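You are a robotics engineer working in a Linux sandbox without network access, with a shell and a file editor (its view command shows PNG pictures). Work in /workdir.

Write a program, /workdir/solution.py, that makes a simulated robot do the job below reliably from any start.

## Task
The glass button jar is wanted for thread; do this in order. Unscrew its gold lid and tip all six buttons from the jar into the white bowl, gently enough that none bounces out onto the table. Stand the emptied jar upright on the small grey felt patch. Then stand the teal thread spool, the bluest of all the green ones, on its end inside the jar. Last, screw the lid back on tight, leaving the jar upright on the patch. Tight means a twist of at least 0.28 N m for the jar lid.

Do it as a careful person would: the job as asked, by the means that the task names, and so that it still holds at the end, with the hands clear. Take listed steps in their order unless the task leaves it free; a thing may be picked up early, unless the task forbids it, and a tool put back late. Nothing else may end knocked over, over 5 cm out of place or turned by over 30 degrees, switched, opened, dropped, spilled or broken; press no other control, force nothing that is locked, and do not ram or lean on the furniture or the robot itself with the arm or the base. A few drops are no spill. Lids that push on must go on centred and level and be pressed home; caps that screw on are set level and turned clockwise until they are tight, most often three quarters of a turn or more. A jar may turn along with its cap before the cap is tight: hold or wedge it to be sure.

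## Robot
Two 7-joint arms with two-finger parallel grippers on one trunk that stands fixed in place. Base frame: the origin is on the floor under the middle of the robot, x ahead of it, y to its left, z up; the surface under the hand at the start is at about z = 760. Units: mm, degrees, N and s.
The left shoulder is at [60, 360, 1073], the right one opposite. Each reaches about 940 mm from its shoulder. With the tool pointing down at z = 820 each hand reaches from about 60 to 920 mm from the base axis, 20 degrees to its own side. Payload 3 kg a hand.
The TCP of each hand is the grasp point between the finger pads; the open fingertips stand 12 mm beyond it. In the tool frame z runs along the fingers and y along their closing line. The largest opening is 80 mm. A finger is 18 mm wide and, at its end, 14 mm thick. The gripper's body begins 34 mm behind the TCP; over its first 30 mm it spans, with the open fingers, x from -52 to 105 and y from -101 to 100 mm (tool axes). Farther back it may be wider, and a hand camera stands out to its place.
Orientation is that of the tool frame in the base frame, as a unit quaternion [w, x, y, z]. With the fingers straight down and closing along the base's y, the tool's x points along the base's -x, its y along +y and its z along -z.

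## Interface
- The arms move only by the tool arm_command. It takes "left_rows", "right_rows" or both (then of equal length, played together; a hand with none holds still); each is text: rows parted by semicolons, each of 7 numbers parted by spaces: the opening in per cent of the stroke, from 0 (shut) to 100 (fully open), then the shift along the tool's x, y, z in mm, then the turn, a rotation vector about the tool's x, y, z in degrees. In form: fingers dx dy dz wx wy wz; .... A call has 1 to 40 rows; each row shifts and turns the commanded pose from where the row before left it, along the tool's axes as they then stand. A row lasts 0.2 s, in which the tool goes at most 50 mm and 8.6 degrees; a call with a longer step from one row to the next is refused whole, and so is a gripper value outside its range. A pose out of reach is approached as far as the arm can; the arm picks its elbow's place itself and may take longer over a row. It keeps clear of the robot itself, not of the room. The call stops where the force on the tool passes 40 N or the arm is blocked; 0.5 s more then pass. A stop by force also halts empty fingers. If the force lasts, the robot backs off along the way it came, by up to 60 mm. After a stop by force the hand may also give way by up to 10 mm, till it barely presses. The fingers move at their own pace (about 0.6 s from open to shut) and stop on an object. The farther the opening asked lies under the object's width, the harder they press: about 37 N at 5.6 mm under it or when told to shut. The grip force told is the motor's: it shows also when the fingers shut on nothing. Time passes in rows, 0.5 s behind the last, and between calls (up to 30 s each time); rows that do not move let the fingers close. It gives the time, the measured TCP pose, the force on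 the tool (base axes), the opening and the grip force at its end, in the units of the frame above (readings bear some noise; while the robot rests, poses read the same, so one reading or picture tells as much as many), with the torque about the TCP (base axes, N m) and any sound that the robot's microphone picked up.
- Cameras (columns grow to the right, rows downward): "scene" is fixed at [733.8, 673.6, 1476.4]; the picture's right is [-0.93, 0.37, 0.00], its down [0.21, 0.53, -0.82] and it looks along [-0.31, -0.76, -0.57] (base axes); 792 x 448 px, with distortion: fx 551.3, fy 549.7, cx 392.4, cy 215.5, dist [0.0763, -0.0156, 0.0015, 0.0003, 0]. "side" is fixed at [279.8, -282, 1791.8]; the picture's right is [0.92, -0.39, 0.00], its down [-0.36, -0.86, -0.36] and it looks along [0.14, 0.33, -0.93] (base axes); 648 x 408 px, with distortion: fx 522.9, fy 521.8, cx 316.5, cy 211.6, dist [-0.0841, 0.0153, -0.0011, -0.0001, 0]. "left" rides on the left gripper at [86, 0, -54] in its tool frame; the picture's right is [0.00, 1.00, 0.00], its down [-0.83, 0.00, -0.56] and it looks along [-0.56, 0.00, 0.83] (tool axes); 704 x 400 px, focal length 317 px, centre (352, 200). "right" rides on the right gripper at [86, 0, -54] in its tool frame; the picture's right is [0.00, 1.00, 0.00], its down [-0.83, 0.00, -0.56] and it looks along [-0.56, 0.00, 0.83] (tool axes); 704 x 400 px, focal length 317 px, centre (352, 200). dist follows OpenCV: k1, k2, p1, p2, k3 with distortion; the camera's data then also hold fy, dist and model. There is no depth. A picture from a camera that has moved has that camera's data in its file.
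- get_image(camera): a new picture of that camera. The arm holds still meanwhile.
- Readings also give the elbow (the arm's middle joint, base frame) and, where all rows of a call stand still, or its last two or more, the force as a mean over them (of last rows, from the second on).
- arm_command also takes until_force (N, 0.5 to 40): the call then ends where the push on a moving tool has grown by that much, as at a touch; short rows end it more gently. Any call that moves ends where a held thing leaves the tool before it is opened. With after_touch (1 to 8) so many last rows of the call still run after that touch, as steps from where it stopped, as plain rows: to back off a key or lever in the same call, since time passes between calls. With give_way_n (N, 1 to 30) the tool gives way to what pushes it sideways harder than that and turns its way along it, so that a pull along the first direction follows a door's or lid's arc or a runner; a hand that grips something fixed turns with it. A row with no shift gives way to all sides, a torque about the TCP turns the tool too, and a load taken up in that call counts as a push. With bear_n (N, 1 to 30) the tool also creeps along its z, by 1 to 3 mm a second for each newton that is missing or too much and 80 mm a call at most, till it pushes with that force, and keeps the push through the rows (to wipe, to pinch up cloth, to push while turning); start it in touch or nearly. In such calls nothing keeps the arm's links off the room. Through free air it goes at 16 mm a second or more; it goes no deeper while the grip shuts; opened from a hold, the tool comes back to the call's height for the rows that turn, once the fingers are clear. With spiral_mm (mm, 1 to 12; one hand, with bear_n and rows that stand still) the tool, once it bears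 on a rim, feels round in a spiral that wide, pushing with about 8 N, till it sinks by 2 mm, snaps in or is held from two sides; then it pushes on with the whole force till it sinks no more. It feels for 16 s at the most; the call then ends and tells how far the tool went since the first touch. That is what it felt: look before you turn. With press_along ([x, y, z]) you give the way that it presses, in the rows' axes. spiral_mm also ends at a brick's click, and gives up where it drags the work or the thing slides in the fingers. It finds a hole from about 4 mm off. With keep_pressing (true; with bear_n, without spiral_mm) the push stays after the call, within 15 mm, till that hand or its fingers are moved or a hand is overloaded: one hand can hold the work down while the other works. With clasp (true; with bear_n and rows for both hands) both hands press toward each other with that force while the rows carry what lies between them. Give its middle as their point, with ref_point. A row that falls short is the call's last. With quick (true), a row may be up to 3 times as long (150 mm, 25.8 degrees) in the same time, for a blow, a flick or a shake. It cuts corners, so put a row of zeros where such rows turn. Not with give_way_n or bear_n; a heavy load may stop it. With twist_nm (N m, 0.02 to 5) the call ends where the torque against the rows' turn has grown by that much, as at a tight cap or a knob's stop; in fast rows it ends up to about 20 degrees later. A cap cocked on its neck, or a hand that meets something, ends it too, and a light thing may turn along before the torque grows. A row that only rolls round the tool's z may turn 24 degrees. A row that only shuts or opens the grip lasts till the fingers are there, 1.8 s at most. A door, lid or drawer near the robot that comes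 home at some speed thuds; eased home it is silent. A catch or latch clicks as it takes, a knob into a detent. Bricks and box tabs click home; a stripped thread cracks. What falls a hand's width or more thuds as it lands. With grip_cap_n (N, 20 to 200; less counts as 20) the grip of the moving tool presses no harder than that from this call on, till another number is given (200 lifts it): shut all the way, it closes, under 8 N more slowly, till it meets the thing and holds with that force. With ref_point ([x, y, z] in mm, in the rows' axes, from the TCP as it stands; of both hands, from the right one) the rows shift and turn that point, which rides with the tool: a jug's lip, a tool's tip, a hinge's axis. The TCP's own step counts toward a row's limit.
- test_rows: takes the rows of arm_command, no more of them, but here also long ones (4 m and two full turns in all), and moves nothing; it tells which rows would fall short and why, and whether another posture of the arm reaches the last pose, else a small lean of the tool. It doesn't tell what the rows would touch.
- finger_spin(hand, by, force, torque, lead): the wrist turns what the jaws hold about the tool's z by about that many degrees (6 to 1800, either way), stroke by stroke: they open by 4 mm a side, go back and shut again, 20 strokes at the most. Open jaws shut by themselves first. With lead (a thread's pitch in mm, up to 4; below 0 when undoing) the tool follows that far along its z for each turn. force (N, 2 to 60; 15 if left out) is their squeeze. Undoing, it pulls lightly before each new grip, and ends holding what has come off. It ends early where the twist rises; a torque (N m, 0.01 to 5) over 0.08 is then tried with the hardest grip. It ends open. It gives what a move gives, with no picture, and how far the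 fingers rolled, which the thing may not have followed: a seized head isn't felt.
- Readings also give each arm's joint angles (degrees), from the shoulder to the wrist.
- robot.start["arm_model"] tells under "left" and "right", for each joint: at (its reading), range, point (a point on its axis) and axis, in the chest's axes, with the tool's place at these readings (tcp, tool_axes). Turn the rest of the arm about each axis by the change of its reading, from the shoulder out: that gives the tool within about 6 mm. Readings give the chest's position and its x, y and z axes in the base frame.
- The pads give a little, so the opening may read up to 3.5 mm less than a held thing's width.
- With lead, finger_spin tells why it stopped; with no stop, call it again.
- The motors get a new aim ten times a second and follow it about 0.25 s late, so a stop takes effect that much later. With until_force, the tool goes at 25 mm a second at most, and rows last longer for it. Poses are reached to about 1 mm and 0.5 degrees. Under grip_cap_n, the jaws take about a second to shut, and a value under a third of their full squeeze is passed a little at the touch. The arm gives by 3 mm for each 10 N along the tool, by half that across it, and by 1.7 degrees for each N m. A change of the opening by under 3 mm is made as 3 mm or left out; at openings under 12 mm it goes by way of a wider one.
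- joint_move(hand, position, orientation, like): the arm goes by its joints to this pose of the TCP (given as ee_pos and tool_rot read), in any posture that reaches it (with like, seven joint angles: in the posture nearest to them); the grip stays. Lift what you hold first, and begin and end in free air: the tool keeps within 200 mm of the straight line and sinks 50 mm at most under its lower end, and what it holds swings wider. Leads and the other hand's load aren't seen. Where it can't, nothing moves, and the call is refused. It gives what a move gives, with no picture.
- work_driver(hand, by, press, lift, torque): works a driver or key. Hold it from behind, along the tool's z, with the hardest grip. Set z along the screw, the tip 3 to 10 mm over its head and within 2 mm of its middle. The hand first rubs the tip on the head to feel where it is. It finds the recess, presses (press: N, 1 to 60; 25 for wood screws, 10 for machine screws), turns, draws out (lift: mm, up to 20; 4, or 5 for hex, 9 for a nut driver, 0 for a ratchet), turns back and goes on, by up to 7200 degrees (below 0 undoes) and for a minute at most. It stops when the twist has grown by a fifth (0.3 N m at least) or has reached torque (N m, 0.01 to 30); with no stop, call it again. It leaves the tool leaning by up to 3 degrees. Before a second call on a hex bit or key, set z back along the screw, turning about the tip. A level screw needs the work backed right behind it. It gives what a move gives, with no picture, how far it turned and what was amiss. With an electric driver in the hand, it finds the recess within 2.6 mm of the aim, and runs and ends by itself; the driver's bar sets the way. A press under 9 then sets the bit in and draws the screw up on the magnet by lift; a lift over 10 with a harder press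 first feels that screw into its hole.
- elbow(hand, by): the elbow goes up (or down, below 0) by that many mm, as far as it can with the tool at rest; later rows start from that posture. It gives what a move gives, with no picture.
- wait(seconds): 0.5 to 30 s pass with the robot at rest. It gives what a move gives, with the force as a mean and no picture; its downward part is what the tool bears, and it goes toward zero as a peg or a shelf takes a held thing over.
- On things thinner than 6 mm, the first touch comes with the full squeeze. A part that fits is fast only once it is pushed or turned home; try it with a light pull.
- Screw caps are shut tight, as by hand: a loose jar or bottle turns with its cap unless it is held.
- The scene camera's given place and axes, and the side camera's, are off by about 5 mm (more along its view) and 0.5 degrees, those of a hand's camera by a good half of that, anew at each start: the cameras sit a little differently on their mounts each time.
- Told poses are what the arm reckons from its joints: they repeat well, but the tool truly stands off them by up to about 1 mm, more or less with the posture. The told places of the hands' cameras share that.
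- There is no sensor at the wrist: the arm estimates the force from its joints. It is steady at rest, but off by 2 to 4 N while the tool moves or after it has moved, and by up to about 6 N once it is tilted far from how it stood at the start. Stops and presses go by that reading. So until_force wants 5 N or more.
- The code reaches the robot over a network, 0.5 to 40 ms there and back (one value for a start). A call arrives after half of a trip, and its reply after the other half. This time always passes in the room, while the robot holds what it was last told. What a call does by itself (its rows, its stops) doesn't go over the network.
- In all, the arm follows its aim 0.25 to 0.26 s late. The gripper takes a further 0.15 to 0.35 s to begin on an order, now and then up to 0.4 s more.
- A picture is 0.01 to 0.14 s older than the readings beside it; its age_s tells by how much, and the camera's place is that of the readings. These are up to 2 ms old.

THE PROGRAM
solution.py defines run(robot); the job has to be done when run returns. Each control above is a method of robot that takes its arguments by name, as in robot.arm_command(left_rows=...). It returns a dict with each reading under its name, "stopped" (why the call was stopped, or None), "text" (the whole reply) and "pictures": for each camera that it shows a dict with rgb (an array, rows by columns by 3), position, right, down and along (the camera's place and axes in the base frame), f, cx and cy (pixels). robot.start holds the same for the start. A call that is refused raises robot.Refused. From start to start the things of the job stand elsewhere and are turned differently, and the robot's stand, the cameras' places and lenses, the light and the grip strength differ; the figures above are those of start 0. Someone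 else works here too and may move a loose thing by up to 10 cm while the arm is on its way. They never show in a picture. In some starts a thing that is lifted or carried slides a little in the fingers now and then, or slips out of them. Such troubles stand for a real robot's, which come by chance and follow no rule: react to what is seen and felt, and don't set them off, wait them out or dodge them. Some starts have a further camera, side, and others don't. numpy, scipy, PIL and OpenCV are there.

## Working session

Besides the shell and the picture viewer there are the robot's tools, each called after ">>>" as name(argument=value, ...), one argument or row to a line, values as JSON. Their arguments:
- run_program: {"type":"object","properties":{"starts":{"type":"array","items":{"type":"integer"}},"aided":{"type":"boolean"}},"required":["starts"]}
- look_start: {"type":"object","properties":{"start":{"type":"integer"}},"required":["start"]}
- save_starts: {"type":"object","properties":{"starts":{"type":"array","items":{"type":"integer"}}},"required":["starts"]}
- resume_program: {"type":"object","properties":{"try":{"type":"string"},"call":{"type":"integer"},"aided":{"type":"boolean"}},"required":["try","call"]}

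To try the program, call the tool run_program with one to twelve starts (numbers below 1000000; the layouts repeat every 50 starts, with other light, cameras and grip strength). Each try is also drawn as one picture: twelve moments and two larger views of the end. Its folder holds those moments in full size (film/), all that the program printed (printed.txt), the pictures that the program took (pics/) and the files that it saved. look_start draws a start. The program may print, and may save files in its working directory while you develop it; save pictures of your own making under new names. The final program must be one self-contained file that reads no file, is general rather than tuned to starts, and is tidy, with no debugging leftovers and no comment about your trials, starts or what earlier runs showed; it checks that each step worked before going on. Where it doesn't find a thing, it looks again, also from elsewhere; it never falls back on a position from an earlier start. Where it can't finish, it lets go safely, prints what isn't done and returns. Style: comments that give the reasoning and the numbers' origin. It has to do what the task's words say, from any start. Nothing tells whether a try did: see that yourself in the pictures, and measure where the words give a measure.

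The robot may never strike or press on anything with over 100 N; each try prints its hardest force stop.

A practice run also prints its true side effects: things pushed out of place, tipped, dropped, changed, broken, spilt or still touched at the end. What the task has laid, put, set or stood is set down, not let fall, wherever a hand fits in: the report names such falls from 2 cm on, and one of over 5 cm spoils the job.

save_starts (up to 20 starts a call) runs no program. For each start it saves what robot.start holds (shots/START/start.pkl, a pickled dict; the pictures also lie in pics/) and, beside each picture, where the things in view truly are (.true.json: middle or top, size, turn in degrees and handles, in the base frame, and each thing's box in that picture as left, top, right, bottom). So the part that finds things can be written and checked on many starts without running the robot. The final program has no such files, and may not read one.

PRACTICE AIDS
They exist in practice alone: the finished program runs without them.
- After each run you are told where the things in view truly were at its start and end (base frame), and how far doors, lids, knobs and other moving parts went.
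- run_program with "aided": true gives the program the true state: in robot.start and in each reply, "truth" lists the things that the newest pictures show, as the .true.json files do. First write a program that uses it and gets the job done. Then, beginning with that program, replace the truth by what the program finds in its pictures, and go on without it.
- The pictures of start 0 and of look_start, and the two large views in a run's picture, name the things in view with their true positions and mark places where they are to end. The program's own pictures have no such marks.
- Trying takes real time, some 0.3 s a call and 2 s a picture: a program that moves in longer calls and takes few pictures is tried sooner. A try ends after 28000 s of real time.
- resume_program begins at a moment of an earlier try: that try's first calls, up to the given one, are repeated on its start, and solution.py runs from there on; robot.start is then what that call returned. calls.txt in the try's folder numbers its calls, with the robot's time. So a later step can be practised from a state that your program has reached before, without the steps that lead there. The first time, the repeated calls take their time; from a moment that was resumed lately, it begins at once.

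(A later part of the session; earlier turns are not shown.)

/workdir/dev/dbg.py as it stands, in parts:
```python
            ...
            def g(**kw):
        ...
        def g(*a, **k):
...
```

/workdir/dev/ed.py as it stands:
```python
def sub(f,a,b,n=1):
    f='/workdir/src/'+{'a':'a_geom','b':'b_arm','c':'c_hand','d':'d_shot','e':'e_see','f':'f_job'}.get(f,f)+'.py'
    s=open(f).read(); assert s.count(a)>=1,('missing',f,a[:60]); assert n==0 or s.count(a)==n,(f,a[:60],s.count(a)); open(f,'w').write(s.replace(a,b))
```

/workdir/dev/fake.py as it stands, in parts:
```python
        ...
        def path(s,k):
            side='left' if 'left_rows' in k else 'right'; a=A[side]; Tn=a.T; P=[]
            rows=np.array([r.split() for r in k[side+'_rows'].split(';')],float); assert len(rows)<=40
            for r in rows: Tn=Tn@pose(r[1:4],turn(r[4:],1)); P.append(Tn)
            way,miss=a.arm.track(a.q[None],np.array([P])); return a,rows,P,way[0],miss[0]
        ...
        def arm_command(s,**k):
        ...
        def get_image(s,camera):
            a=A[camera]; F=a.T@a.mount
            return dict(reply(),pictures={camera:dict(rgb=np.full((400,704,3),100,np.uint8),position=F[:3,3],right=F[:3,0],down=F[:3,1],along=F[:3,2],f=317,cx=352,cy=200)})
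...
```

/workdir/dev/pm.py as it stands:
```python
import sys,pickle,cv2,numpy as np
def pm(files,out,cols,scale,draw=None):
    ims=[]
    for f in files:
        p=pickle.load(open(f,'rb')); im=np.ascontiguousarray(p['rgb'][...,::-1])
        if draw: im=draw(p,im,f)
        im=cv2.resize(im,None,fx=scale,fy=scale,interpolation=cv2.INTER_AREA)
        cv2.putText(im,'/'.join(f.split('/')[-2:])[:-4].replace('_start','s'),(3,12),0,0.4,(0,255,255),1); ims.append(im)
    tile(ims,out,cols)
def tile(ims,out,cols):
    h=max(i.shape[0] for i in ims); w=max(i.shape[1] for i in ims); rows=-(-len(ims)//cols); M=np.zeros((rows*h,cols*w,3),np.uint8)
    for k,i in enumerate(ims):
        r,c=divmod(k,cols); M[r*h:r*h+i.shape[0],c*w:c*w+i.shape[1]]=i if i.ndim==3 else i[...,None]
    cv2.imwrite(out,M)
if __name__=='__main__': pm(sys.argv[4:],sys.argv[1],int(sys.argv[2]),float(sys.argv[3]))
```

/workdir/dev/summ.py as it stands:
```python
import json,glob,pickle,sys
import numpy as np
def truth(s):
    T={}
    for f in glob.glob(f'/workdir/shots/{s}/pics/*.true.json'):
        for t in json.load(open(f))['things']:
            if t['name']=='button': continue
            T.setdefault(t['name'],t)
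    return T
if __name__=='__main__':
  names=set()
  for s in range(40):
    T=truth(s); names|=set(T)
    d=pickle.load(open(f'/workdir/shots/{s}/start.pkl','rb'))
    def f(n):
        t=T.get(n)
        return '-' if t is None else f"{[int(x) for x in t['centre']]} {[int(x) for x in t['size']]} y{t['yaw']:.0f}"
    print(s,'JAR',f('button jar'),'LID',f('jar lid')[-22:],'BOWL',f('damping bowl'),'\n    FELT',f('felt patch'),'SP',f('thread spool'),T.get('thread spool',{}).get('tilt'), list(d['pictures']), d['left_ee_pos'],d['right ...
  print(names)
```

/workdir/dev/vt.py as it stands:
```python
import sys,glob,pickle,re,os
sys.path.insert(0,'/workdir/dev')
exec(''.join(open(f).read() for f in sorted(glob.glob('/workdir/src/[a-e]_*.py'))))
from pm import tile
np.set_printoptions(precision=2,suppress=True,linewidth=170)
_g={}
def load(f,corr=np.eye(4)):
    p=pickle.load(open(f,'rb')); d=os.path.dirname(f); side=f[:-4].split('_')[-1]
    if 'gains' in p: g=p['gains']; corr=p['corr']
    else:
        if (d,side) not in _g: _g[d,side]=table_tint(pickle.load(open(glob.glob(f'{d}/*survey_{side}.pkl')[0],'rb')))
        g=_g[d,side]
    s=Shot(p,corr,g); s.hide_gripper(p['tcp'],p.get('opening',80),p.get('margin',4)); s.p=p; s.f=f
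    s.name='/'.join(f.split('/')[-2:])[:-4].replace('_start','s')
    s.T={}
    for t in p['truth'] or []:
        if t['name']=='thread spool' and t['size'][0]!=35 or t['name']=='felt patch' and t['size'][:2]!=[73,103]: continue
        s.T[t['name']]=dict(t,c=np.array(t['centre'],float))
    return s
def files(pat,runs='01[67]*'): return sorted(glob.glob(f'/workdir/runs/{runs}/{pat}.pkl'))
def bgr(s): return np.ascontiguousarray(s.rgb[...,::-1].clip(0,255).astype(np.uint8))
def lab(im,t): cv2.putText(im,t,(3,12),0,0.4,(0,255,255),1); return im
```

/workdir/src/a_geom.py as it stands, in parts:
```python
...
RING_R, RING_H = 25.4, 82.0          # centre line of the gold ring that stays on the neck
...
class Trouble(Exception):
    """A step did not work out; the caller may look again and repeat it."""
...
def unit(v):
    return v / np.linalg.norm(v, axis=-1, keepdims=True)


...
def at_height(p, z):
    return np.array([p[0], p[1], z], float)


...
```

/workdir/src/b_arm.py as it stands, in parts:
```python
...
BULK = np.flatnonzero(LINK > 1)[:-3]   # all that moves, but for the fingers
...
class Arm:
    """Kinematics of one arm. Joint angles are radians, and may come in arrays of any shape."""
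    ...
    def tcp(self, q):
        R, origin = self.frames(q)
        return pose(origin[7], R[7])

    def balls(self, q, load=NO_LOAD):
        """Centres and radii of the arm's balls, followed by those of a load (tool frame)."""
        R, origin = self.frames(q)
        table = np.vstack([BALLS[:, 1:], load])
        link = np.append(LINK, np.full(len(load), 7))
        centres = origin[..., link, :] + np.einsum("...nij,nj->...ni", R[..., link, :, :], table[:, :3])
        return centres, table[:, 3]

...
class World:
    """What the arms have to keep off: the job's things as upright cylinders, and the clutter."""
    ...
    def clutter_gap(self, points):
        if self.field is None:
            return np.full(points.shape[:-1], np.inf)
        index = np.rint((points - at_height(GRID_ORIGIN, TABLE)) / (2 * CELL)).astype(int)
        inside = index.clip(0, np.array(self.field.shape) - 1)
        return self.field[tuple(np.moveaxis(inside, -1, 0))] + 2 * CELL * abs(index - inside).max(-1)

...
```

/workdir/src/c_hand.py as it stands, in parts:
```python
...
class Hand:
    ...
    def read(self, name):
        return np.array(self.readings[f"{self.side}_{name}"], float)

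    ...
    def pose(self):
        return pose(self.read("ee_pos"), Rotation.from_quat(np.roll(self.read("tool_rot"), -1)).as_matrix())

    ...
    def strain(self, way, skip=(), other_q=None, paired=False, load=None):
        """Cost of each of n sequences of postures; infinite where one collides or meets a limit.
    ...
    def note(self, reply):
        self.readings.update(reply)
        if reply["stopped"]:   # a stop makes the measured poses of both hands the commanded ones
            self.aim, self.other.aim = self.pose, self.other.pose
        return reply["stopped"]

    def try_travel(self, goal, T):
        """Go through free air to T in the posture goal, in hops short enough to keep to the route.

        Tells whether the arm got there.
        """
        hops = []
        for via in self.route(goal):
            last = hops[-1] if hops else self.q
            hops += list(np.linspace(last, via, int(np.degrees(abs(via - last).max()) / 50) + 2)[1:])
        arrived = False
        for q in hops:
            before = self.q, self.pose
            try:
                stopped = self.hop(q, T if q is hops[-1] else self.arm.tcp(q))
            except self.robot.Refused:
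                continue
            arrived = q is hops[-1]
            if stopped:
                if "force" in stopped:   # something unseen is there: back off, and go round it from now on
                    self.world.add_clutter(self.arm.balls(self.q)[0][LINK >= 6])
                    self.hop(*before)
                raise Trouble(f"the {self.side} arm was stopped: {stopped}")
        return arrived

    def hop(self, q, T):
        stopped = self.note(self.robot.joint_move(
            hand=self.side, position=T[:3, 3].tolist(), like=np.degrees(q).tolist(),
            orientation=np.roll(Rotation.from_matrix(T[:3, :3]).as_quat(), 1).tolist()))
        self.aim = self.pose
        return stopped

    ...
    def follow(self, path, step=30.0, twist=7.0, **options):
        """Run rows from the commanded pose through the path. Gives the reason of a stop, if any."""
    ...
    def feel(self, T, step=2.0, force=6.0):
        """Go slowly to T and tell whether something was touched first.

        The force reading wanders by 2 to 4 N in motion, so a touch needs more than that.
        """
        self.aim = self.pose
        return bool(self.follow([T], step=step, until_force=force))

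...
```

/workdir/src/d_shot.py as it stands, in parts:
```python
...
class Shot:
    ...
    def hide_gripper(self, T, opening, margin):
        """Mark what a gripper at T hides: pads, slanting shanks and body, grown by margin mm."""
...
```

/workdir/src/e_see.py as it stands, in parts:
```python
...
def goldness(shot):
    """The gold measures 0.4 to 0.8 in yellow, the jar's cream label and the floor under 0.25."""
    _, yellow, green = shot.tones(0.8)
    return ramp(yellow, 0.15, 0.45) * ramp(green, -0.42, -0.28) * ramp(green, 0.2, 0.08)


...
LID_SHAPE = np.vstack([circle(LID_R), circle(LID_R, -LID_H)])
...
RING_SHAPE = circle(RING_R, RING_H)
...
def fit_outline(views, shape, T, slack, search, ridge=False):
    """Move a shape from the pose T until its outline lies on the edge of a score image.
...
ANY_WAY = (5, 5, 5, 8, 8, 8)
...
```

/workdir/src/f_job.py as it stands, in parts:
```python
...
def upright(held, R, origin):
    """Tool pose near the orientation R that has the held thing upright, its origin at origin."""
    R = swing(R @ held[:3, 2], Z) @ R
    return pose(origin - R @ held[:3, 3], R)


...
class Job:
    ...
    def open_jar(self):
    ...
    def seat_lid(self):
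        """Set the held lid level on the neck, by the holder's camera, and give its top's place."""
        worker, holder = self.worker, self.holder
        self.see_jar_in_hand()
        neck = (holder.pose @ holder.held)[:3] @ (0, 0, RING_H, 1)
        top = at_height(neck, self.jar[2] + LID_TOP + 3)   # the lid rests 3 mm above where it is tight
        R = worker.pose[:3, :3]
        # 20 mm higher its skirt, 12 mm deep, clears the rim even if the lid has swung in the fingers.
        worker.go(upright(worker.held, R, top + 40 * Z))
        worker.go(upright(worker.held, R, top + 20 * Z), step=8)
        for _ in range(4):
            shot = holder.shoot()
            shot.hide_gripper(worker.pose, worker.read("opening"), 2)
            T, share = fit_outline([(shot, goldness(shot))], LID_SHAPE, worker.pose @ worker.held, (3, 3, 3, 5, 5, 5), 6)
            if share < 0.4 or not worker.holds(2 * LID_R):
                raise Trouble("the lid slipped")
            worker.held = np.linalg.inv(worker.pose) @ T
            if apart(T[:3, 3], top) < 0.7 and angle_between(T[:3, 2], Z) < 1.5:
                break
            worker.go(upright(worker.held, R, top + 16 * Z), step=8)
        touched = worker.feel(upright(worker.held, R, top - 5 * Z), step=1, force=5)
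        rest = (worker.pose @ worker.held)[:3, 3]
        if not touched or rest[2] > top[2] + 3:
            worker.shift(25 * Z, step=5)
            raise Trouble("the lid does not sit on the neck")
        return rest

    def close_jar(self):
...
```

```bash
cd /workdir; P(){ awk -v a=$2 -v b=$3 '$1>=a && $1<=b' runs/$1/poses.txt | sed 's/ M\[[^]]*\]//g; s/ q\[[^]]*\] R/ R/' | cut -c1-170; }; ./lg 037_start34 108 114; P 037_start34 108 114; echo; ./lg 037_start32 266 276 xx; P 037_start32 267 275; echo; ./lg 037_start39 301 310 xx; P 037_start39 302 310; ./lg 037_start39 350 365 xx | grep -A12 seat_lid
```

```text
 108 157.5 left.feel T[550.4 159.9 880.3] z[21 -37 -91] -> False T[551. 159.8 880.4] z[21 -37 -91] 
 109 159.2 lid_spots 
 109 159.2 holds [397.3 227.3 763.] ((40,-40),(10,-50),(-10,-50))
 109 159.2 <holds -> [11] 
 109 159.2 <lid_spots -> [20] 
 109 159.2 put_aside left [20]
 110 162.7 set_down left T[538.3 382.9 775.6] z[21 -37 -91]
 112 166.8 STOP arm_command stopped in row 13 (left hand): the force on the tool passed its limit at 40 N (the readings are from after the stop); the 
 112 166.8 left.feel T[538.3 382.9 760.6] z[21 -37 -91] -> True T[538.7 382.8 775.5] z[21 -37 -90] 
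 113 167.9 left.fingers 79 opening 79.2 
 114 169.1 pour 
108 arm_c L [551.0,159.8,880.4] o53.3 F[-0.4,-0.5,-0.3] R [550.7,149.6,812.3] o61.4 F[2.5,2.3,2.3] q[37,47,0,106,131,63,20]
109 arm_c L [558.6,204.1,910.5] o53.3 F[-0.2,-0.4,0.1] R [550.8,149.5,812.3] o61.4 F[2.6,1.6,2.8] q[37,47,0,106,131,63,20]
110 joint L [538.6,382.3,820.7] o53.3 F[-0.2,0.4,0.0] R [550.8,149.6,812.3] o61.4 F[2.6,2.5,2.2] q[37,47,0,106,131,63,20]
111 arm_c L [538.8,382.7,790.4] o53.3 F[0.0,0.2,-0.2] R [550.7,149.6,812.3] o61.4 F[2.5,2.4,2.2] q[37,47,0,106,131,63,20]
112 arm_c L [538.7,382.8,775.5] o53.2 F[-1.1,-0.3,0.5] R [550.7,149.6,812.3] o61.4 F[3.0,2.1,2.0] q[37,47,0,106,131,63,20]
113 arm_c L [538.7,382.7,775.5] o79.2 F[-0.9,-0.2,0.0] R [550.7,149.6,812.3] o61.4 F[2.9,2.0,2.1] q[37,47,0,106,131,63,20]
114 arm_c L [538.2,383.3,855.4] o79.2 F[0.5,-0.1,0.4] R [550.7,149.6,812.3] o61.4 F[2.5,0.9,3.0] q[37,47,0,106,131,63,20]

 267 369.1 seat_lid 
 267 369.1 see_jar_in_hand 
 268 369.1 shot 268_see_jar_in_hand_left.pkl
 268 369.1 fit_outline T[293.3 315.7 845.]  [6] 10 -> (T[292. 315.6 845.3] z[0 -1 100],1) 
 268 369.1 <see_jar_in_hand -> . 
 271 371.2 shot 271_seat_lid_left.pkl
 271 371.2 fit_outline T[290.8 316.2 887.5] z[0 1 100] [6] 6 -> (T[289.2 318.2 886.8] ,0.91) 
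 273 372.0 shot 273_seat_lid_left.pkl
 273 372.0 fit_outline T[292.3 315.9 882.6]  [6] 6 -> (T[292.4 316. 882.8] z[1 -1 100],0.93) 
 274 374.9 STOP arm_command stopped in row 12 (right hand): the force on the tool changed by as much as was asked; the commanded pose now lies on the 
 274 374.9 right.feel T[293.9 312.8 863.1] z[-20 35 -92] -> True T[294.8 313.4 876.5] z[-20 36 -91] 
 275 376.4 !! seat_lid the lid does not sit on the neck
 275 376.4 !! close_jar the lid does not sit on the neck
 275 376.4 let_go 
 275 376.4 free_worker 
 275 376.4 on_neck 
 275 376.4 <on_neck -> False 
 276 377.8 put_aside right [8]
269 arm_c L [294.3,321.7,816.1] o62.9 F[1.8,-0.1,0.9] R [292.6,313.8,907.2] o52.9 F[-0.3,0.1,0.2] q[39,39,33,101,0,30,-57]
270 arm_c L [294.3,321.7,816.1] o62.9 F[2.0,0.2,0.9] R [291.3,315.4,888.1] o52.9 F[-0.4,0.7,-0.5] q[40,41,32,101,0,29,-56]
272 arm_c L [294.4,321.7,816.1] o62.9 F[1.7,0.5,0.9] R [294.4,313.1,883.9] o52.9 F[-0.4,0.9,-0.8] q[40,41,32,101,0,29,-57]
274 arm_c L [294.4,321.7,816.1] o62.9 F[1.5,0.2,0.8] R [294.8,313.4,876.5] o52.9 F[1.1,0.6,-0.1] q[40,42,32,101,-1,28,-57]
275 arm_c L [294.4,321.7,816.1] o62.9 F[1.8,0.2,1.0] R [295.3,313.0,901.8] o52.9 F[0.6,1.1,-0.5] q[39,39,33,101,0,31,-56]

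 301 404.2 shot 301_see_jar_in_hand_right.pkl
 301 404.2 fit_outline T[525.1 350.6 842.]  [6] 10 -> (T[523.2 348.9 844.] z[3 -5 100],1) 
 301 404.2 <see_jar_in_hand -> . 
 304 406.3 shot 304_seat_lid_right.pkl
 304 406.3 fit_outline T[523.6 349. 883.4]  [6] 6 -> (T[524. 348.4 882.7] ,0.99) 
 306 407.1 shot 306_seat_lid_right.pkl
 306 407.1 fit_outline T[523.6 348. 880.1]  [6] 6 -> (T[523.6 348. 880.5] z[1 -1 100],0.99) 
 308 407.9 shot 308_seat_lid_right.pkl
 308 407.9 fit_outline T[522.7 349.3 879.4]  [6] 6 -> (T[523.1 349.3 879.6] ,1) 
 309 410.4 STOP arm_command stopped in row 10 (left hand): the force on the tool changed by as much as was asked; the commanded pose now lies on the r
 309 410.4 left.feel T[522.7 350. 859.7] z[-21 -37 -91] -> True T[522.7 350. 873.4] z[-20 -37 -91] 
 310 411.9 !! seat_lid the lid does not sit on the neck
 310 411.9 !! close_jar the lid does not sit on the neck
 310 411.9 let_go 
 310 411.9 free_worker 
 310 411.9 on_neck 
 310 411.9 <on_neck -> False 
302 arm_c L [523.2,350.3,905.1] o53.4 F[0.7,0.1,-0.8] R [519.5,348.2,813.1] o61.5 F[-0.1,3.4,-3.6] q[64,68,-2,65,-119,52,-38]
303 arm_c L [524.0,349.6,884.0] o53.4 F[0.8,1.4,0.6] R [519.5,348.2,813.1] o61.5 F[-0.3,2.7,-3.1] q[64,68,-2,65,-119,52,-39]
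305 arm_c L [523.6,349.2,881.4] o53.4 F[0.5,0.5,0.8] R [519.5,348.2,813.1] o61.5 F[-0.3,2.9,-3.5] q[64,68,-2,65,-119,52,-39]
307 arm_c L [522.6,350.5,880.3] o53.4 F[0.4,-0.6,0.3] R [519.5,348.2,813.1] o61.5 F[0.4,3.3,-3.4] q[64,68,-2,65,-119,52,-39]
309 arm_c L [522.7,350.0,873.4] o53.4 F[-0.4,0.1,2.1] R [519.6,348.2,813.1] o61.5 F[0.0,3.4,-3.7] q[64,68,-2,65,-119,52,-39]
310 arm_c L [522.7,350.4,898.7] o53.4 F[1.8,-0.1,-0.9] R [519.6,348.2,813.1] o61.5 F[-0.1,3.5,-3.7] q[64,68,-2,65,-119,52,-38]
```

```bash
cd /workdir; cat > /tmp/t3.py <<'P'
exec(open('/workdir/dev/vt.py').read())
ims=[]
for d in sorted(glob.glob('/workdir/runs/03[37]_start*')):
    F=sorted(glob.glob(d+'/*seat_lid*.pkl')); n=[int(os.path.basename(f)[:3]) for f in F]
    for f,k in zip(F,n):
        if k+2 in n: continue
        s=load(f); 
        if 'jar lid' not in s.T: continue
        jar=s.T['button jar']['c']; lid=s.T['jar lid']['c']; v=unit(at_height(s.p['tcp'][:3,2],0)); w=np.cross(Z,v)
        base=jar[2]-49; out=[]
        for sl in (ANY_WAY,(5,5,1,1,1,1),(5,5,.3,.3,.3,.3)):
            R,sh=fit_outline([(s,goldness(s))],RING_SHAPE-RING_H*Z,pose(at_height(jar,base+RING_H)),sl,6,ridge=True); e=R[:3,3]-at_height(jar,base+RING_H); out.append(np.array([e@v,e@w,e[2]]).round(1))
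        s.hide_gripper(s.p['other'],s.p['other_opening'],2)
        for sl in ((3,3,3,5,5,5),(3,3,.5,5,5,5)):
            L,sh=fit_outline([(s,goldness(s))],LID_SHAPE,s.p['other']@s.p['other_held'],sl,6); e=L[:3,3]-lid-7.5*Z; out.append(np.array([e@v,e@w,e[2]]).round(1))
        print(s.name[:12],'true off',np.array([(lid-jar)@v,(lid-jar)@w]).round(1),'tilt',s.T['jar lid'].get('tilt'),s.T['button jar'].get('tilt'),'ring err',*out[:3],'lid err',*out[3:])
        if '32' in s.name[:7] or '39' in s.name[:7]: ims.append(lab(bgr(s),s.name))
tile(ims,'/tmp/a.png',2)
P
python3 /tmp/t3.py
```

```text
033s0/282_se true off [-0.3 -0.9] tilt 0 0 ring err [ 0.3 -0.2 -0.2] [ 0.2 -0.1 -0.1] [ 0.2 -0.1 -0. ] lid err [0.1 0.4 0.2] [0.1 0.3 0.1]
033s31/281_s true off [-1.  0.] tilt 1 0 ring err [ 0.4 -1.1 -0.5] [ 0.3 -0.8 -0.3] [ 0.2 -0.8 -0.1] lid err [ 0.6 -1.9 -0.2] [ 0.6 -1.9 -0.2]
037s1/279_se true off [0.2 1. ] tilt 1 0 ring err [ 0.   0.9 -0.1] [-0.   0.7 -0. ] [-0.   0.6  0. ] lid err [-1.2  1.   0.4] [-1.3  1.2  0.6]
037s13/271_s true off [0. 0.] tilt 1 0 ring err [ 1.4 -0.6 -0.5] [ 1.6 -0.5 -0.9] [ 1.4 -0.5 -0.1] lid err [ 1.2 -1.  -0.1] [ 1.2 -1.  -0.1]
037s16/286_s true off [0. 0.] tilt 0 0 ring err [ 1.6 -0.9 -1. ] [ 1.6 -0.7 -0.9] [ 1.4 -0.7 -0.2] lid err [ 2.  -0.8 -0. ] [ 2.  -0.7 -0. ]
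037s24/288_s true off [0. 0.] tilt 0 0 ring err [ 0.1  0.4 -0.9] [-0.4  0.2 -0. ] [-0.4  0.2  0. ] lid err [-1.8  1.  -0.5] [-1.6  1.  -0.8]
037s32/273_s true off [-1.2  0.8] tilt 0 0 ring err [-0.5 -0.3  0.2] [-0.6 -0.2  0.3] [-0.5 -0.2  0.1] lid err [-0.7 -1.7 -0.7] [-0.6 -1.7 -0.8]
037s32/416_s true off [-1.4 -0.4] tilt 0 0 ring err [ 0.5  0.  -0.5] [ 0.4  0.  -0.3] [ 0.3  0.  -0. ] lid err [ 0.4  0.1 -0.3] [ 0.4  0.1 -0.3]
037s34/343_s true off [0. 0.] tilt 0 0 ring err [ 0.5 -0.2 -0.3] [ 0.5 -0.1 -0.2] [ 0.4 -0.1 -0. ] lid err [-0.2 -0.9 -0.9] [-0.2 -0.9 -0.8]
037s38/306_s true off [0.9 0.3] tilt 1 0 ring err [-1.   0.2  0.4] [-1.1  0.1  0.5] [-0.9  0.1  0.1] lid err [-2.2 -0.3 -0.2] [-2.2 -0.2 -0.3]
037s39/308_s true off [-1.3 -0.6] tilt 1 0 ring err [ 0.7 -0.4 -0.5] [ 0.6 -0.3 -0.3] [ 0.5 -0.3 -0.1] lid err [ 1.1 -0.1  0.1] [ 1.2 -0.1  0. ]
037s39/373_s true off [-1.4 -0.4] tilt 2 0 ring err [ 0.4 -0.6 -0.5] [ 0.3 -0.5 -0.3] [ 0.2 -0.6 -0. ] lid err [ 1.1 -0.4 -0.7] [ 1.1 -0.3 -0.6]
```

View /tmp/a.png

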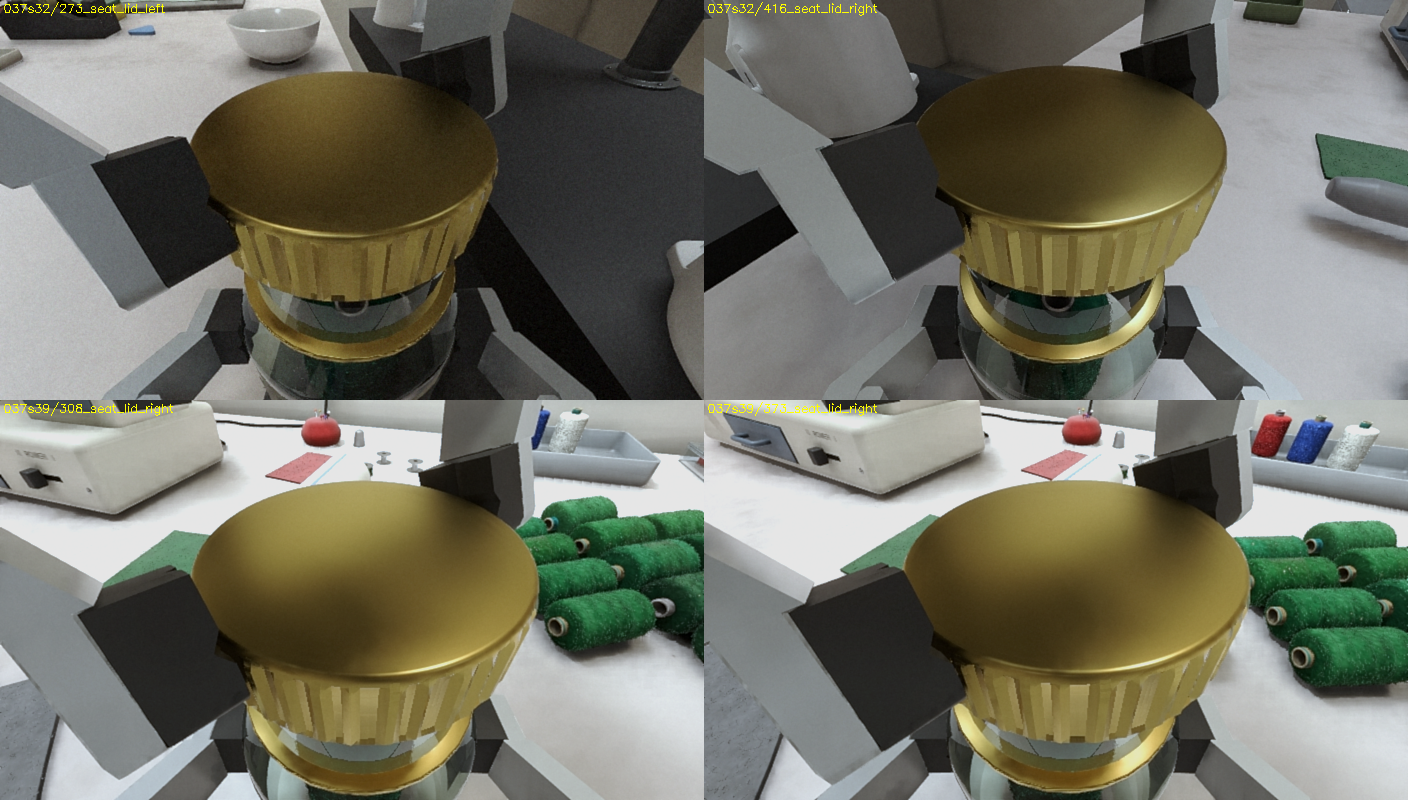

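```bash
cd /workdir; ls runs/037_start39/state*; cat > /tmp/x1.py <<'P'
def EXTRA(job, robot):
    h = job.left; h.grip = 0
    def tr():
        robot.get_image(camera='right'); T = DBG['truth']; print([(T[k]['centre'], T[k]['yaw'], T[k].get('tilt')) for k in ('button jar', 'jar lid')], h.pose[:3, 3])
    tr()
    r = robot.arm_command(left_rows='0 0 0 0 0 0 0', bear_n=6, spiral_mm=3, press_along=(-h.pose[2, :3]).tolist()); h.note(r); print(r['stopped'], r['t'], r['text'][:400]); tr()
P
./mk d $(ls runs/037_start39/state*close_jar.st | head -1) close_jar /tmp/x1.py
```

```text
runs/037_start39/state_0_survey.st
runs/037_start39/state_115_pour.st
runs/037_start39/state_132_check_empty.st
runs/037_start39/state_173_spool_to_jar.st
runs/037_start39/state_248_close_jar.st
runs/037_start39/state_329_close_jar.st
runs/037_start39/state_419_jar_to_felt.st
runs/037_start39/state_63_open_jar.st
2186 solution.py
```

>>> resume_program(
  try="037_start39",
  call=309,
  aided=true,
)

```text
start 39: the program ran to its end; ended at 428 s after 3 calls; force stops 0; side effects: button jar is still touched; button jar/cap is still touched; picture: runs/038_start39/film.png
truly, at the start (base frame, mm): button jar middle [366.0, -73.0, 809.0], turned 158.0 degrees; damping bowl middle [419.0, -205.0, 786.0], turned 81.0 degrees; button middle [353.0, -68.0, 766.0], turned 158.0 degrees; button middle [355.0, -82.0, 769.0], turned -82.0 degrees; button middle [379.0, -78.0, 769.0], turned -42.0 degrees; button middle [364.0, -59.0, 769.0], turned -2.0 degrees; felt patch middle [465.0, 509.0, 761.0], turned -47.0 degrees; thread spool middle [808.0, 189.0, 778.0], turned 31.0 degrees; snap press lever middle [812.0, -160.0, 1070.0], turned to -0.0 degrees (shut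 0.0, open 32.0); press ram middle [872.0, -160.0, 922.0], slid to -0.0 (shut 0.0, open 39.0); sticky tape roll middle [742.0, -233.0, 805.0], turned -8.0 degrees; tape dispenser middle [720.0, -230.0, 787.0], turned -8.0 degrees; tailors chalk middle [602.0, -219.0, 763.0], turned -70.0 degrees; snap fastener middle [741.0, -93.0, 766.0], turned -90.0 degrees; jar lid middle [366.0, -73.0, 854.0], turned 158.0 degrees; snap fastener middle [770.0, -99.0, 766.0], turned -90.0 degrees
truly, at the end (base frame, mm): button jar middle [523.0, 348.0, 809.0], turned 123.0 degrees; damping bowl middle [419.0, -205.0, 786.0], turned 81.0 degrees; felt patch middle [465.0, 509.0, 761.0], turned -47.0 degrees; thread spool middle [523.0, 349.0, 792.0], turned -74.0 degrees; jar lid middle [523.0, 348.0, 857.0], turned -131.0 degrees; moss green thread spool middle [618.0, 328.0, 775.0], turned 34.0 degrees; forest green thread spool middle [646.0, 345.0, 775.0], turned 33.0 degrees; lint roller middle [669.0, 446.0, 785.0], turned 1.0 degrees; forest green thread spool middle [651.0, 244.0, 775.0], turned 33.0 degrees; forest green thread spool middle [678.0, 258.0, 775.0], turned 33.0 degrees; taped forest green thread spool middle [704.0, 276.0, 776.0], turned 33.0 degrees; felt patch middle [620.0, 535.0, 761.0], turned -85.0 degrees; taped jade green thread spool middle [730.0, 292.0, 775.0], turned 33.0 degrees; taped bottle green thread spool middle [659.0, 166.0, 777.0], turned 34.0 degrees; lint roller drum middle [728.0, 447.0, 785.0], turned to 0.0 degrees (shut 0.0, open 360.0); taped bottle green thread spool middle [686.0, 186.0, 777.0], turned 34.0 degrees
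truly, parts that move: snap press lever turns from 0 (shut) to 32 (open) degrees: -0 at the start, -0 to -0 on the way, -0 at the end; press ram slides from 0 (shut) to 39 (open) mm: -0 at the start, -0 to -0 on the way, -0 at the end; lint roller drum turns from 0 (shut) to 360 (open) degrees: 0 at the start, 0 to 0 on the way, 0 at the end; stitch pattern dial turns from -60 (shut) to 60 (open) degrees: -60 at the start, -60 to -60 on the way, -60 at the end; handwheel turns from 0 (shut) to 360 (open) degrees: -0 at the start, -0 to -0 on the way, -0 at the end; power switch slides from 0 (shut) to 22 (open) mm: 0 at the start, 0 to 0 on the way, 0 at the end
[([523.0, 350.0, 809.0], 123.0, 0), ([522.0, 349.0, 865.0], -131.0, 1)] [522.9 350.3 873.2]
None 428.3 t: 428.3
left_ee_pos: [524.0, 349.1, 865.1]
left_tool_rot: [0.111, 0.847, 0.486, -0.187]
left_force: [0.3, 4.6, 3.6]
left_mean force: [1.19, 0.76, 5.19]
left_moment: [0.4, 0.16, -0.16]
left_opening: 53.4
left_grip_force: 39.7
left_joint angles: [-29.9, 14.9, 25.1, 134.1, 19.2, 48.6, -139.8]
left_elbow: [211.2, 405.9, 1359.0]
right_ee_pos: [519.8, 346.7, 812.8]
right_tool_rot: [-0.113, 0.743, 0.126
[([523.0, 348.0, 809.0], 123.0, 0), ([523.0, 348.0, 857.0], -131.0, 0)] [524.  349.1 865.1]
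```

```bash
cd /workdir; python3 - <<'P'
exec(open('dev/ed.py').read())
sub('f','''        touched = worker.feel(upright(worker.held, R, top - 5 * Z), step=1, force=5)
        rest = (worker.pose @ worker.held)[:3, 3]
        if not touched or rest[2] > top[2] + 3:
''','''        touched = worker.feel(upright(worker.held, R, top - 5 * Z), step=1, force=5)
        if touched and (worker.pose @ worker.held)[2, 3] > top[2] + 3:   # it has only 1.5 mm of play on the rim
            worker.follow([worker.pose], bear_n=6, spiral_mm=3, press_along=(-worker.pose[2, :3]).tolist())
            worker.aim = worker.pose
        rest = (worker.pose @ worker.held)[:3, 3]
        if not touched or rest[2] > top[2] + 3:
''')
P
grep -h REFUSED runs/037*/log.txt | cut -c1-260; ./lg 037_start24 106 118 xx | grep -v rank | cut -c1-150; ./lg 037_start32 318 360 'fit_outline\|shot\|find_' | cut -c1-150 | tail -32
```

```text
 111  153.8     REFUSED joint_move it found no way there; nothing moved gap 35 (start 70 end 55) links 7 7
 111  153.8     REFUSED joint_move it found no way there; nothing moved gap 19 (start 70 end 19) links 7 7
 111  153.8     REFUSED joint_move it found no way there; nothing moved gap 52 (start 70 end 72) links 7 7
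 111  153.8     REFUSED joint_move it found no way there; nothing moved gap 52 (start 70 end 58) links 7 7
 115  162.1     REFUSED joint_move it found no way there; nothing moved gap 218 (start 218 end 218) links 0 7
 115  162.1     REFUSED joint_move it found no way there; nothing moved gap 112 (start 218 end 112) links 7 7
 115  162.1     REFUSED joint_move it found no way there; nothing moved gap 23 (start 218 end 25) links 7 7
 218  314.0       REFUSED joint_move it found no way there; nothing moved gap 75 (start 139 end 75) links 7 5
 269  368.8     REFUSED joint_move it found no way there; nothing moved gap 60 (start 146 end 63) links 7 6
 269  368.8     REFUSED joint_move it found no way there; nothing moved gap 33 (start 146 end 99) links 7 5
 284  391.4     REFUSED joint_move it found no way there; nothing moved gap 98 (start 326 end 98) links 7 5
 106 139.3 left.fingers 70 opening 69.8 
 107 142.7 grip_lid [323.4 139. 864.3]
 107 142.7 take left lid T[323.4 139. 864.3]  54
 108 144.3 left.fingers 0 opening 53.2 
 108 144.3 <grip_lid -> [324.3 138.5 864.3] 
 110 150.2 left.feel T[323.9 139.2 879.8] z[21 -37 -91] -> False T[324.6 139.1 879.1] z[21 -37 -91] 
 111 153.8 lid_spots 
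 111 153.8 holds [275.2 -44.5 763.] ((40,-40),(10,-50),(-10,-50))
 111 153.8 <holds -> [4] 
 111 153.8 <lid_spots -> [20] 
 111 153.8 put_aside left [20]
 111 153.8 REFUSED joint_move it found no way there; nothing moved gap 35 (start 70 end 55) links 7 7
 111 153.8 REFUSED joint_move it found no way there; nothing moved gap 19 (start 70 end 19) links 7 7
 111 153.8 REFUSED joint_move it found no way there; nothing moved gap 52 (start 70 end 72) links 7 7
 111 153.8 REFUSED joint_move it found no way there; nothing moved gap 52 (start 70 end 58) links 7 7
 115 162.1 REFUSED joint_move it found no way there; nothing moved gap 218 (start 218 end 218) links 0 7
 115 162.1 REFUSED joint_move it found no way there; nothing moved gap 112 (start 218 end 112) links 7 7
 115 162.1 REFUSED joint_move it found no way there; nothing moved gap 23 (start 218 end 25) links 7 7
 117 165.9 set_down left T[401.8 231. 775.6] z[-37 -21 -91]
 352 483.4 see_jar 
 354 484.3 <see_jar [290.9 315.1 763.] err [-1.1 0.1] 
 356 486.1 <spool_in_jar -> 0.21 
 356 486.1 plan_hold ((40,-40),(10,-50),(-10,-50))
 356 486.1 see_jar 
 358 487.7 <see_jar [291.4 315.9 763.] err [-0.6 0.9] 
 358 487.7 holds [291.4 315.9 763.] ((40,-40),(10,-50),(-10,-50))
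 358 487.7 <holds -> ([5],[5]) 
 358 487.7 workplaces [291.4 315.9 763.] ((40,-40),(10,-50),(-10,-50))
 358 487.7 holds [390. 105. 760.] ((40,-40),(10,-50),(-10,-50))
 358 487.7 <holds -> [6] 
 358 487.7 holds [335. 80. 760.] ((40,-40),(10,-50),(-10,-50))
 358 487.7 <holds -> ([5],[5]) 
 358 487.7 holds [425. 160. 760.] ((40,-40),(10,-50),(-10,-50))
 358 487.7 <holds -> [6] 
 358 487.7 holds [415. 225. 760.] ((40,-40),(10,-50),(-10,-50))
 358 487.7 <holds -> [5] 
 358 487.7 holds [385. 45. 760.] ((40,-40),(10,-50),(-10,-50))
 358 487.7 <holds -> ([5],[5]) 
 358 487.7 holds [450. 100. 760.] ((40,-40),(10,-50),(-10,-50))
 358 487.7 <holds -> [4] 
 358 487.7 holds [470. 200. 760.] ((40,-40),(10,-50),(-10,-50))
 358 487.7 <holds -> [5] 
 358 487.7 holds [310. 25. 760.] ((40,-40),(10,-50),(-10,-50))
 358 487.7 <holds -> [5] 
 358 487.7 holds [425. 285. 760.] ((40,-40),(10,-50),(-10,-50))
 358 487.7 <holds -> [5] 
 358 487.7 holds [495. 145. 760.] ((40,-40),(10,-50),(-10,-50))
 358 487.7 <holds -> [8] 
 358 487.7 <workplaces -> ([470. 200. 760.],[495. 145. 760.],[415. 225. 760.]) 
 358 487.7 shift_jar ([470. 200. 760.],[495. 145. 760.],[415. 225. 760.])
 359 491.9 left.fingers 80 opening 79.9 
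```

```bash
cd /workdir; python3 - <<'P'
exec(open('dev/ed.py').read())
sub('c','''        arrived = False
        for q in hops:
            before = self.q, self.pose
            try:
                stopped = self.hop(q, T if q is hops[-1] else self.arm.tcp(q))
            except self.robot.Refused:
                continue
            arrived = q is hops[-1]
''','''        missed = True
        for q in hops:
            before = self.q, self.pose
            # After a hop that the robot refused, the next one cuts a corner that has to be checked.
            if missed and q is not hops[0] and np.isinf(self.strain(np.linspace(self.q, q, 20)[None, 1:])[0]):
                break
            try:
                stopped, missed = self.hop(q, T if q is hops[-1] else self.arm.tcp(q)), False
            except self.robot.Refused:
                stopped, missed = None, True
''')
sub('c','''                raise Trouble(f"the {self.side} arm was stopped: {stopped}")
        return arrived
''','''                raise Trouble(f"the {self.side} arm was stopped: {stopped}")
        return not missed
''')
P
cat > dev/gaps.py <<'P'
# python3 dev/gaps.py RUN...: least gap of the arms' bulk to the mapped clutter along each run
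exec(open('/workdir/dev/vt.py').read())
for d in sorted(sum((glob.glob(f'/workdir/runs/{r}*') for r in sys.argv[1:]),[])):
    st=sorted(glob.glob(d+'/state_*open_jar.st'))
    if not st: continue
    _,hands,world,start=pickle.load(open(st[0],'rb')); W=World(); W.__dict__.update(world); out=[]
    rows=[(int(l.split()[0]),[np.radians(eval(x)) for x in re.findall(r'q(\[[^]]*\])',l)]) for l in open(d+'/poses.txt')]
    for k,side in enumerate(('left','right')):
        arm=Arm(start,side)
        for (c0,a),(c,b) in zip(rows,rows[1:]):
            if abs(a[k]-b[k]).max()<.01: continue
            C,R=arm.balls(np.linspace(a[k],b[k],8)); g=(W.clutter_gap(C)-R)[:,BULK]; i=np.unravel_index(g.argmin(),g.shape)
            if g.min()<0: out.append(f"{c}{side[0]}:{g.min():.0f}@{C[i[0],BULK[i[1]]].astype(int).tolist()}".replace(' ',''))
    print(d[14:],*out[:9])
P
python3 dev/gaps.py 037; ./lg 037_start24 195 215 'fit_outline\|shot\|find_\|fingers' | grep "set_down\|descend"
```

```text
037_start1
037_start13
037_start16
037_start24
037_start32
037_start34
037_start38
037_start39 200l:-2@[760,155,841] 202l:-2@[760,155,841]
 197 285.1 set_down left T[505.2 -0.8 784.5] z[0 -42 -91]
 208 297.6 descend left T[502.7 -36.1 786.1] z[0 59 -81] 6
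```

```bash
cd /workdir; ./mk d; python3 dev/fake.py 5 38; rm -rf runs/00* runs/01[0-5]*
```

```text
2183 solution.py
5: t 475 cpu 6 calls 345 felt [0. 0.] tilt 150 fall 56 turn 11 | Done.
38: t 409 cpu 5 calls 304 felt [-0.  0.] tilt 150 fall 57 turn 11 | Done.
```

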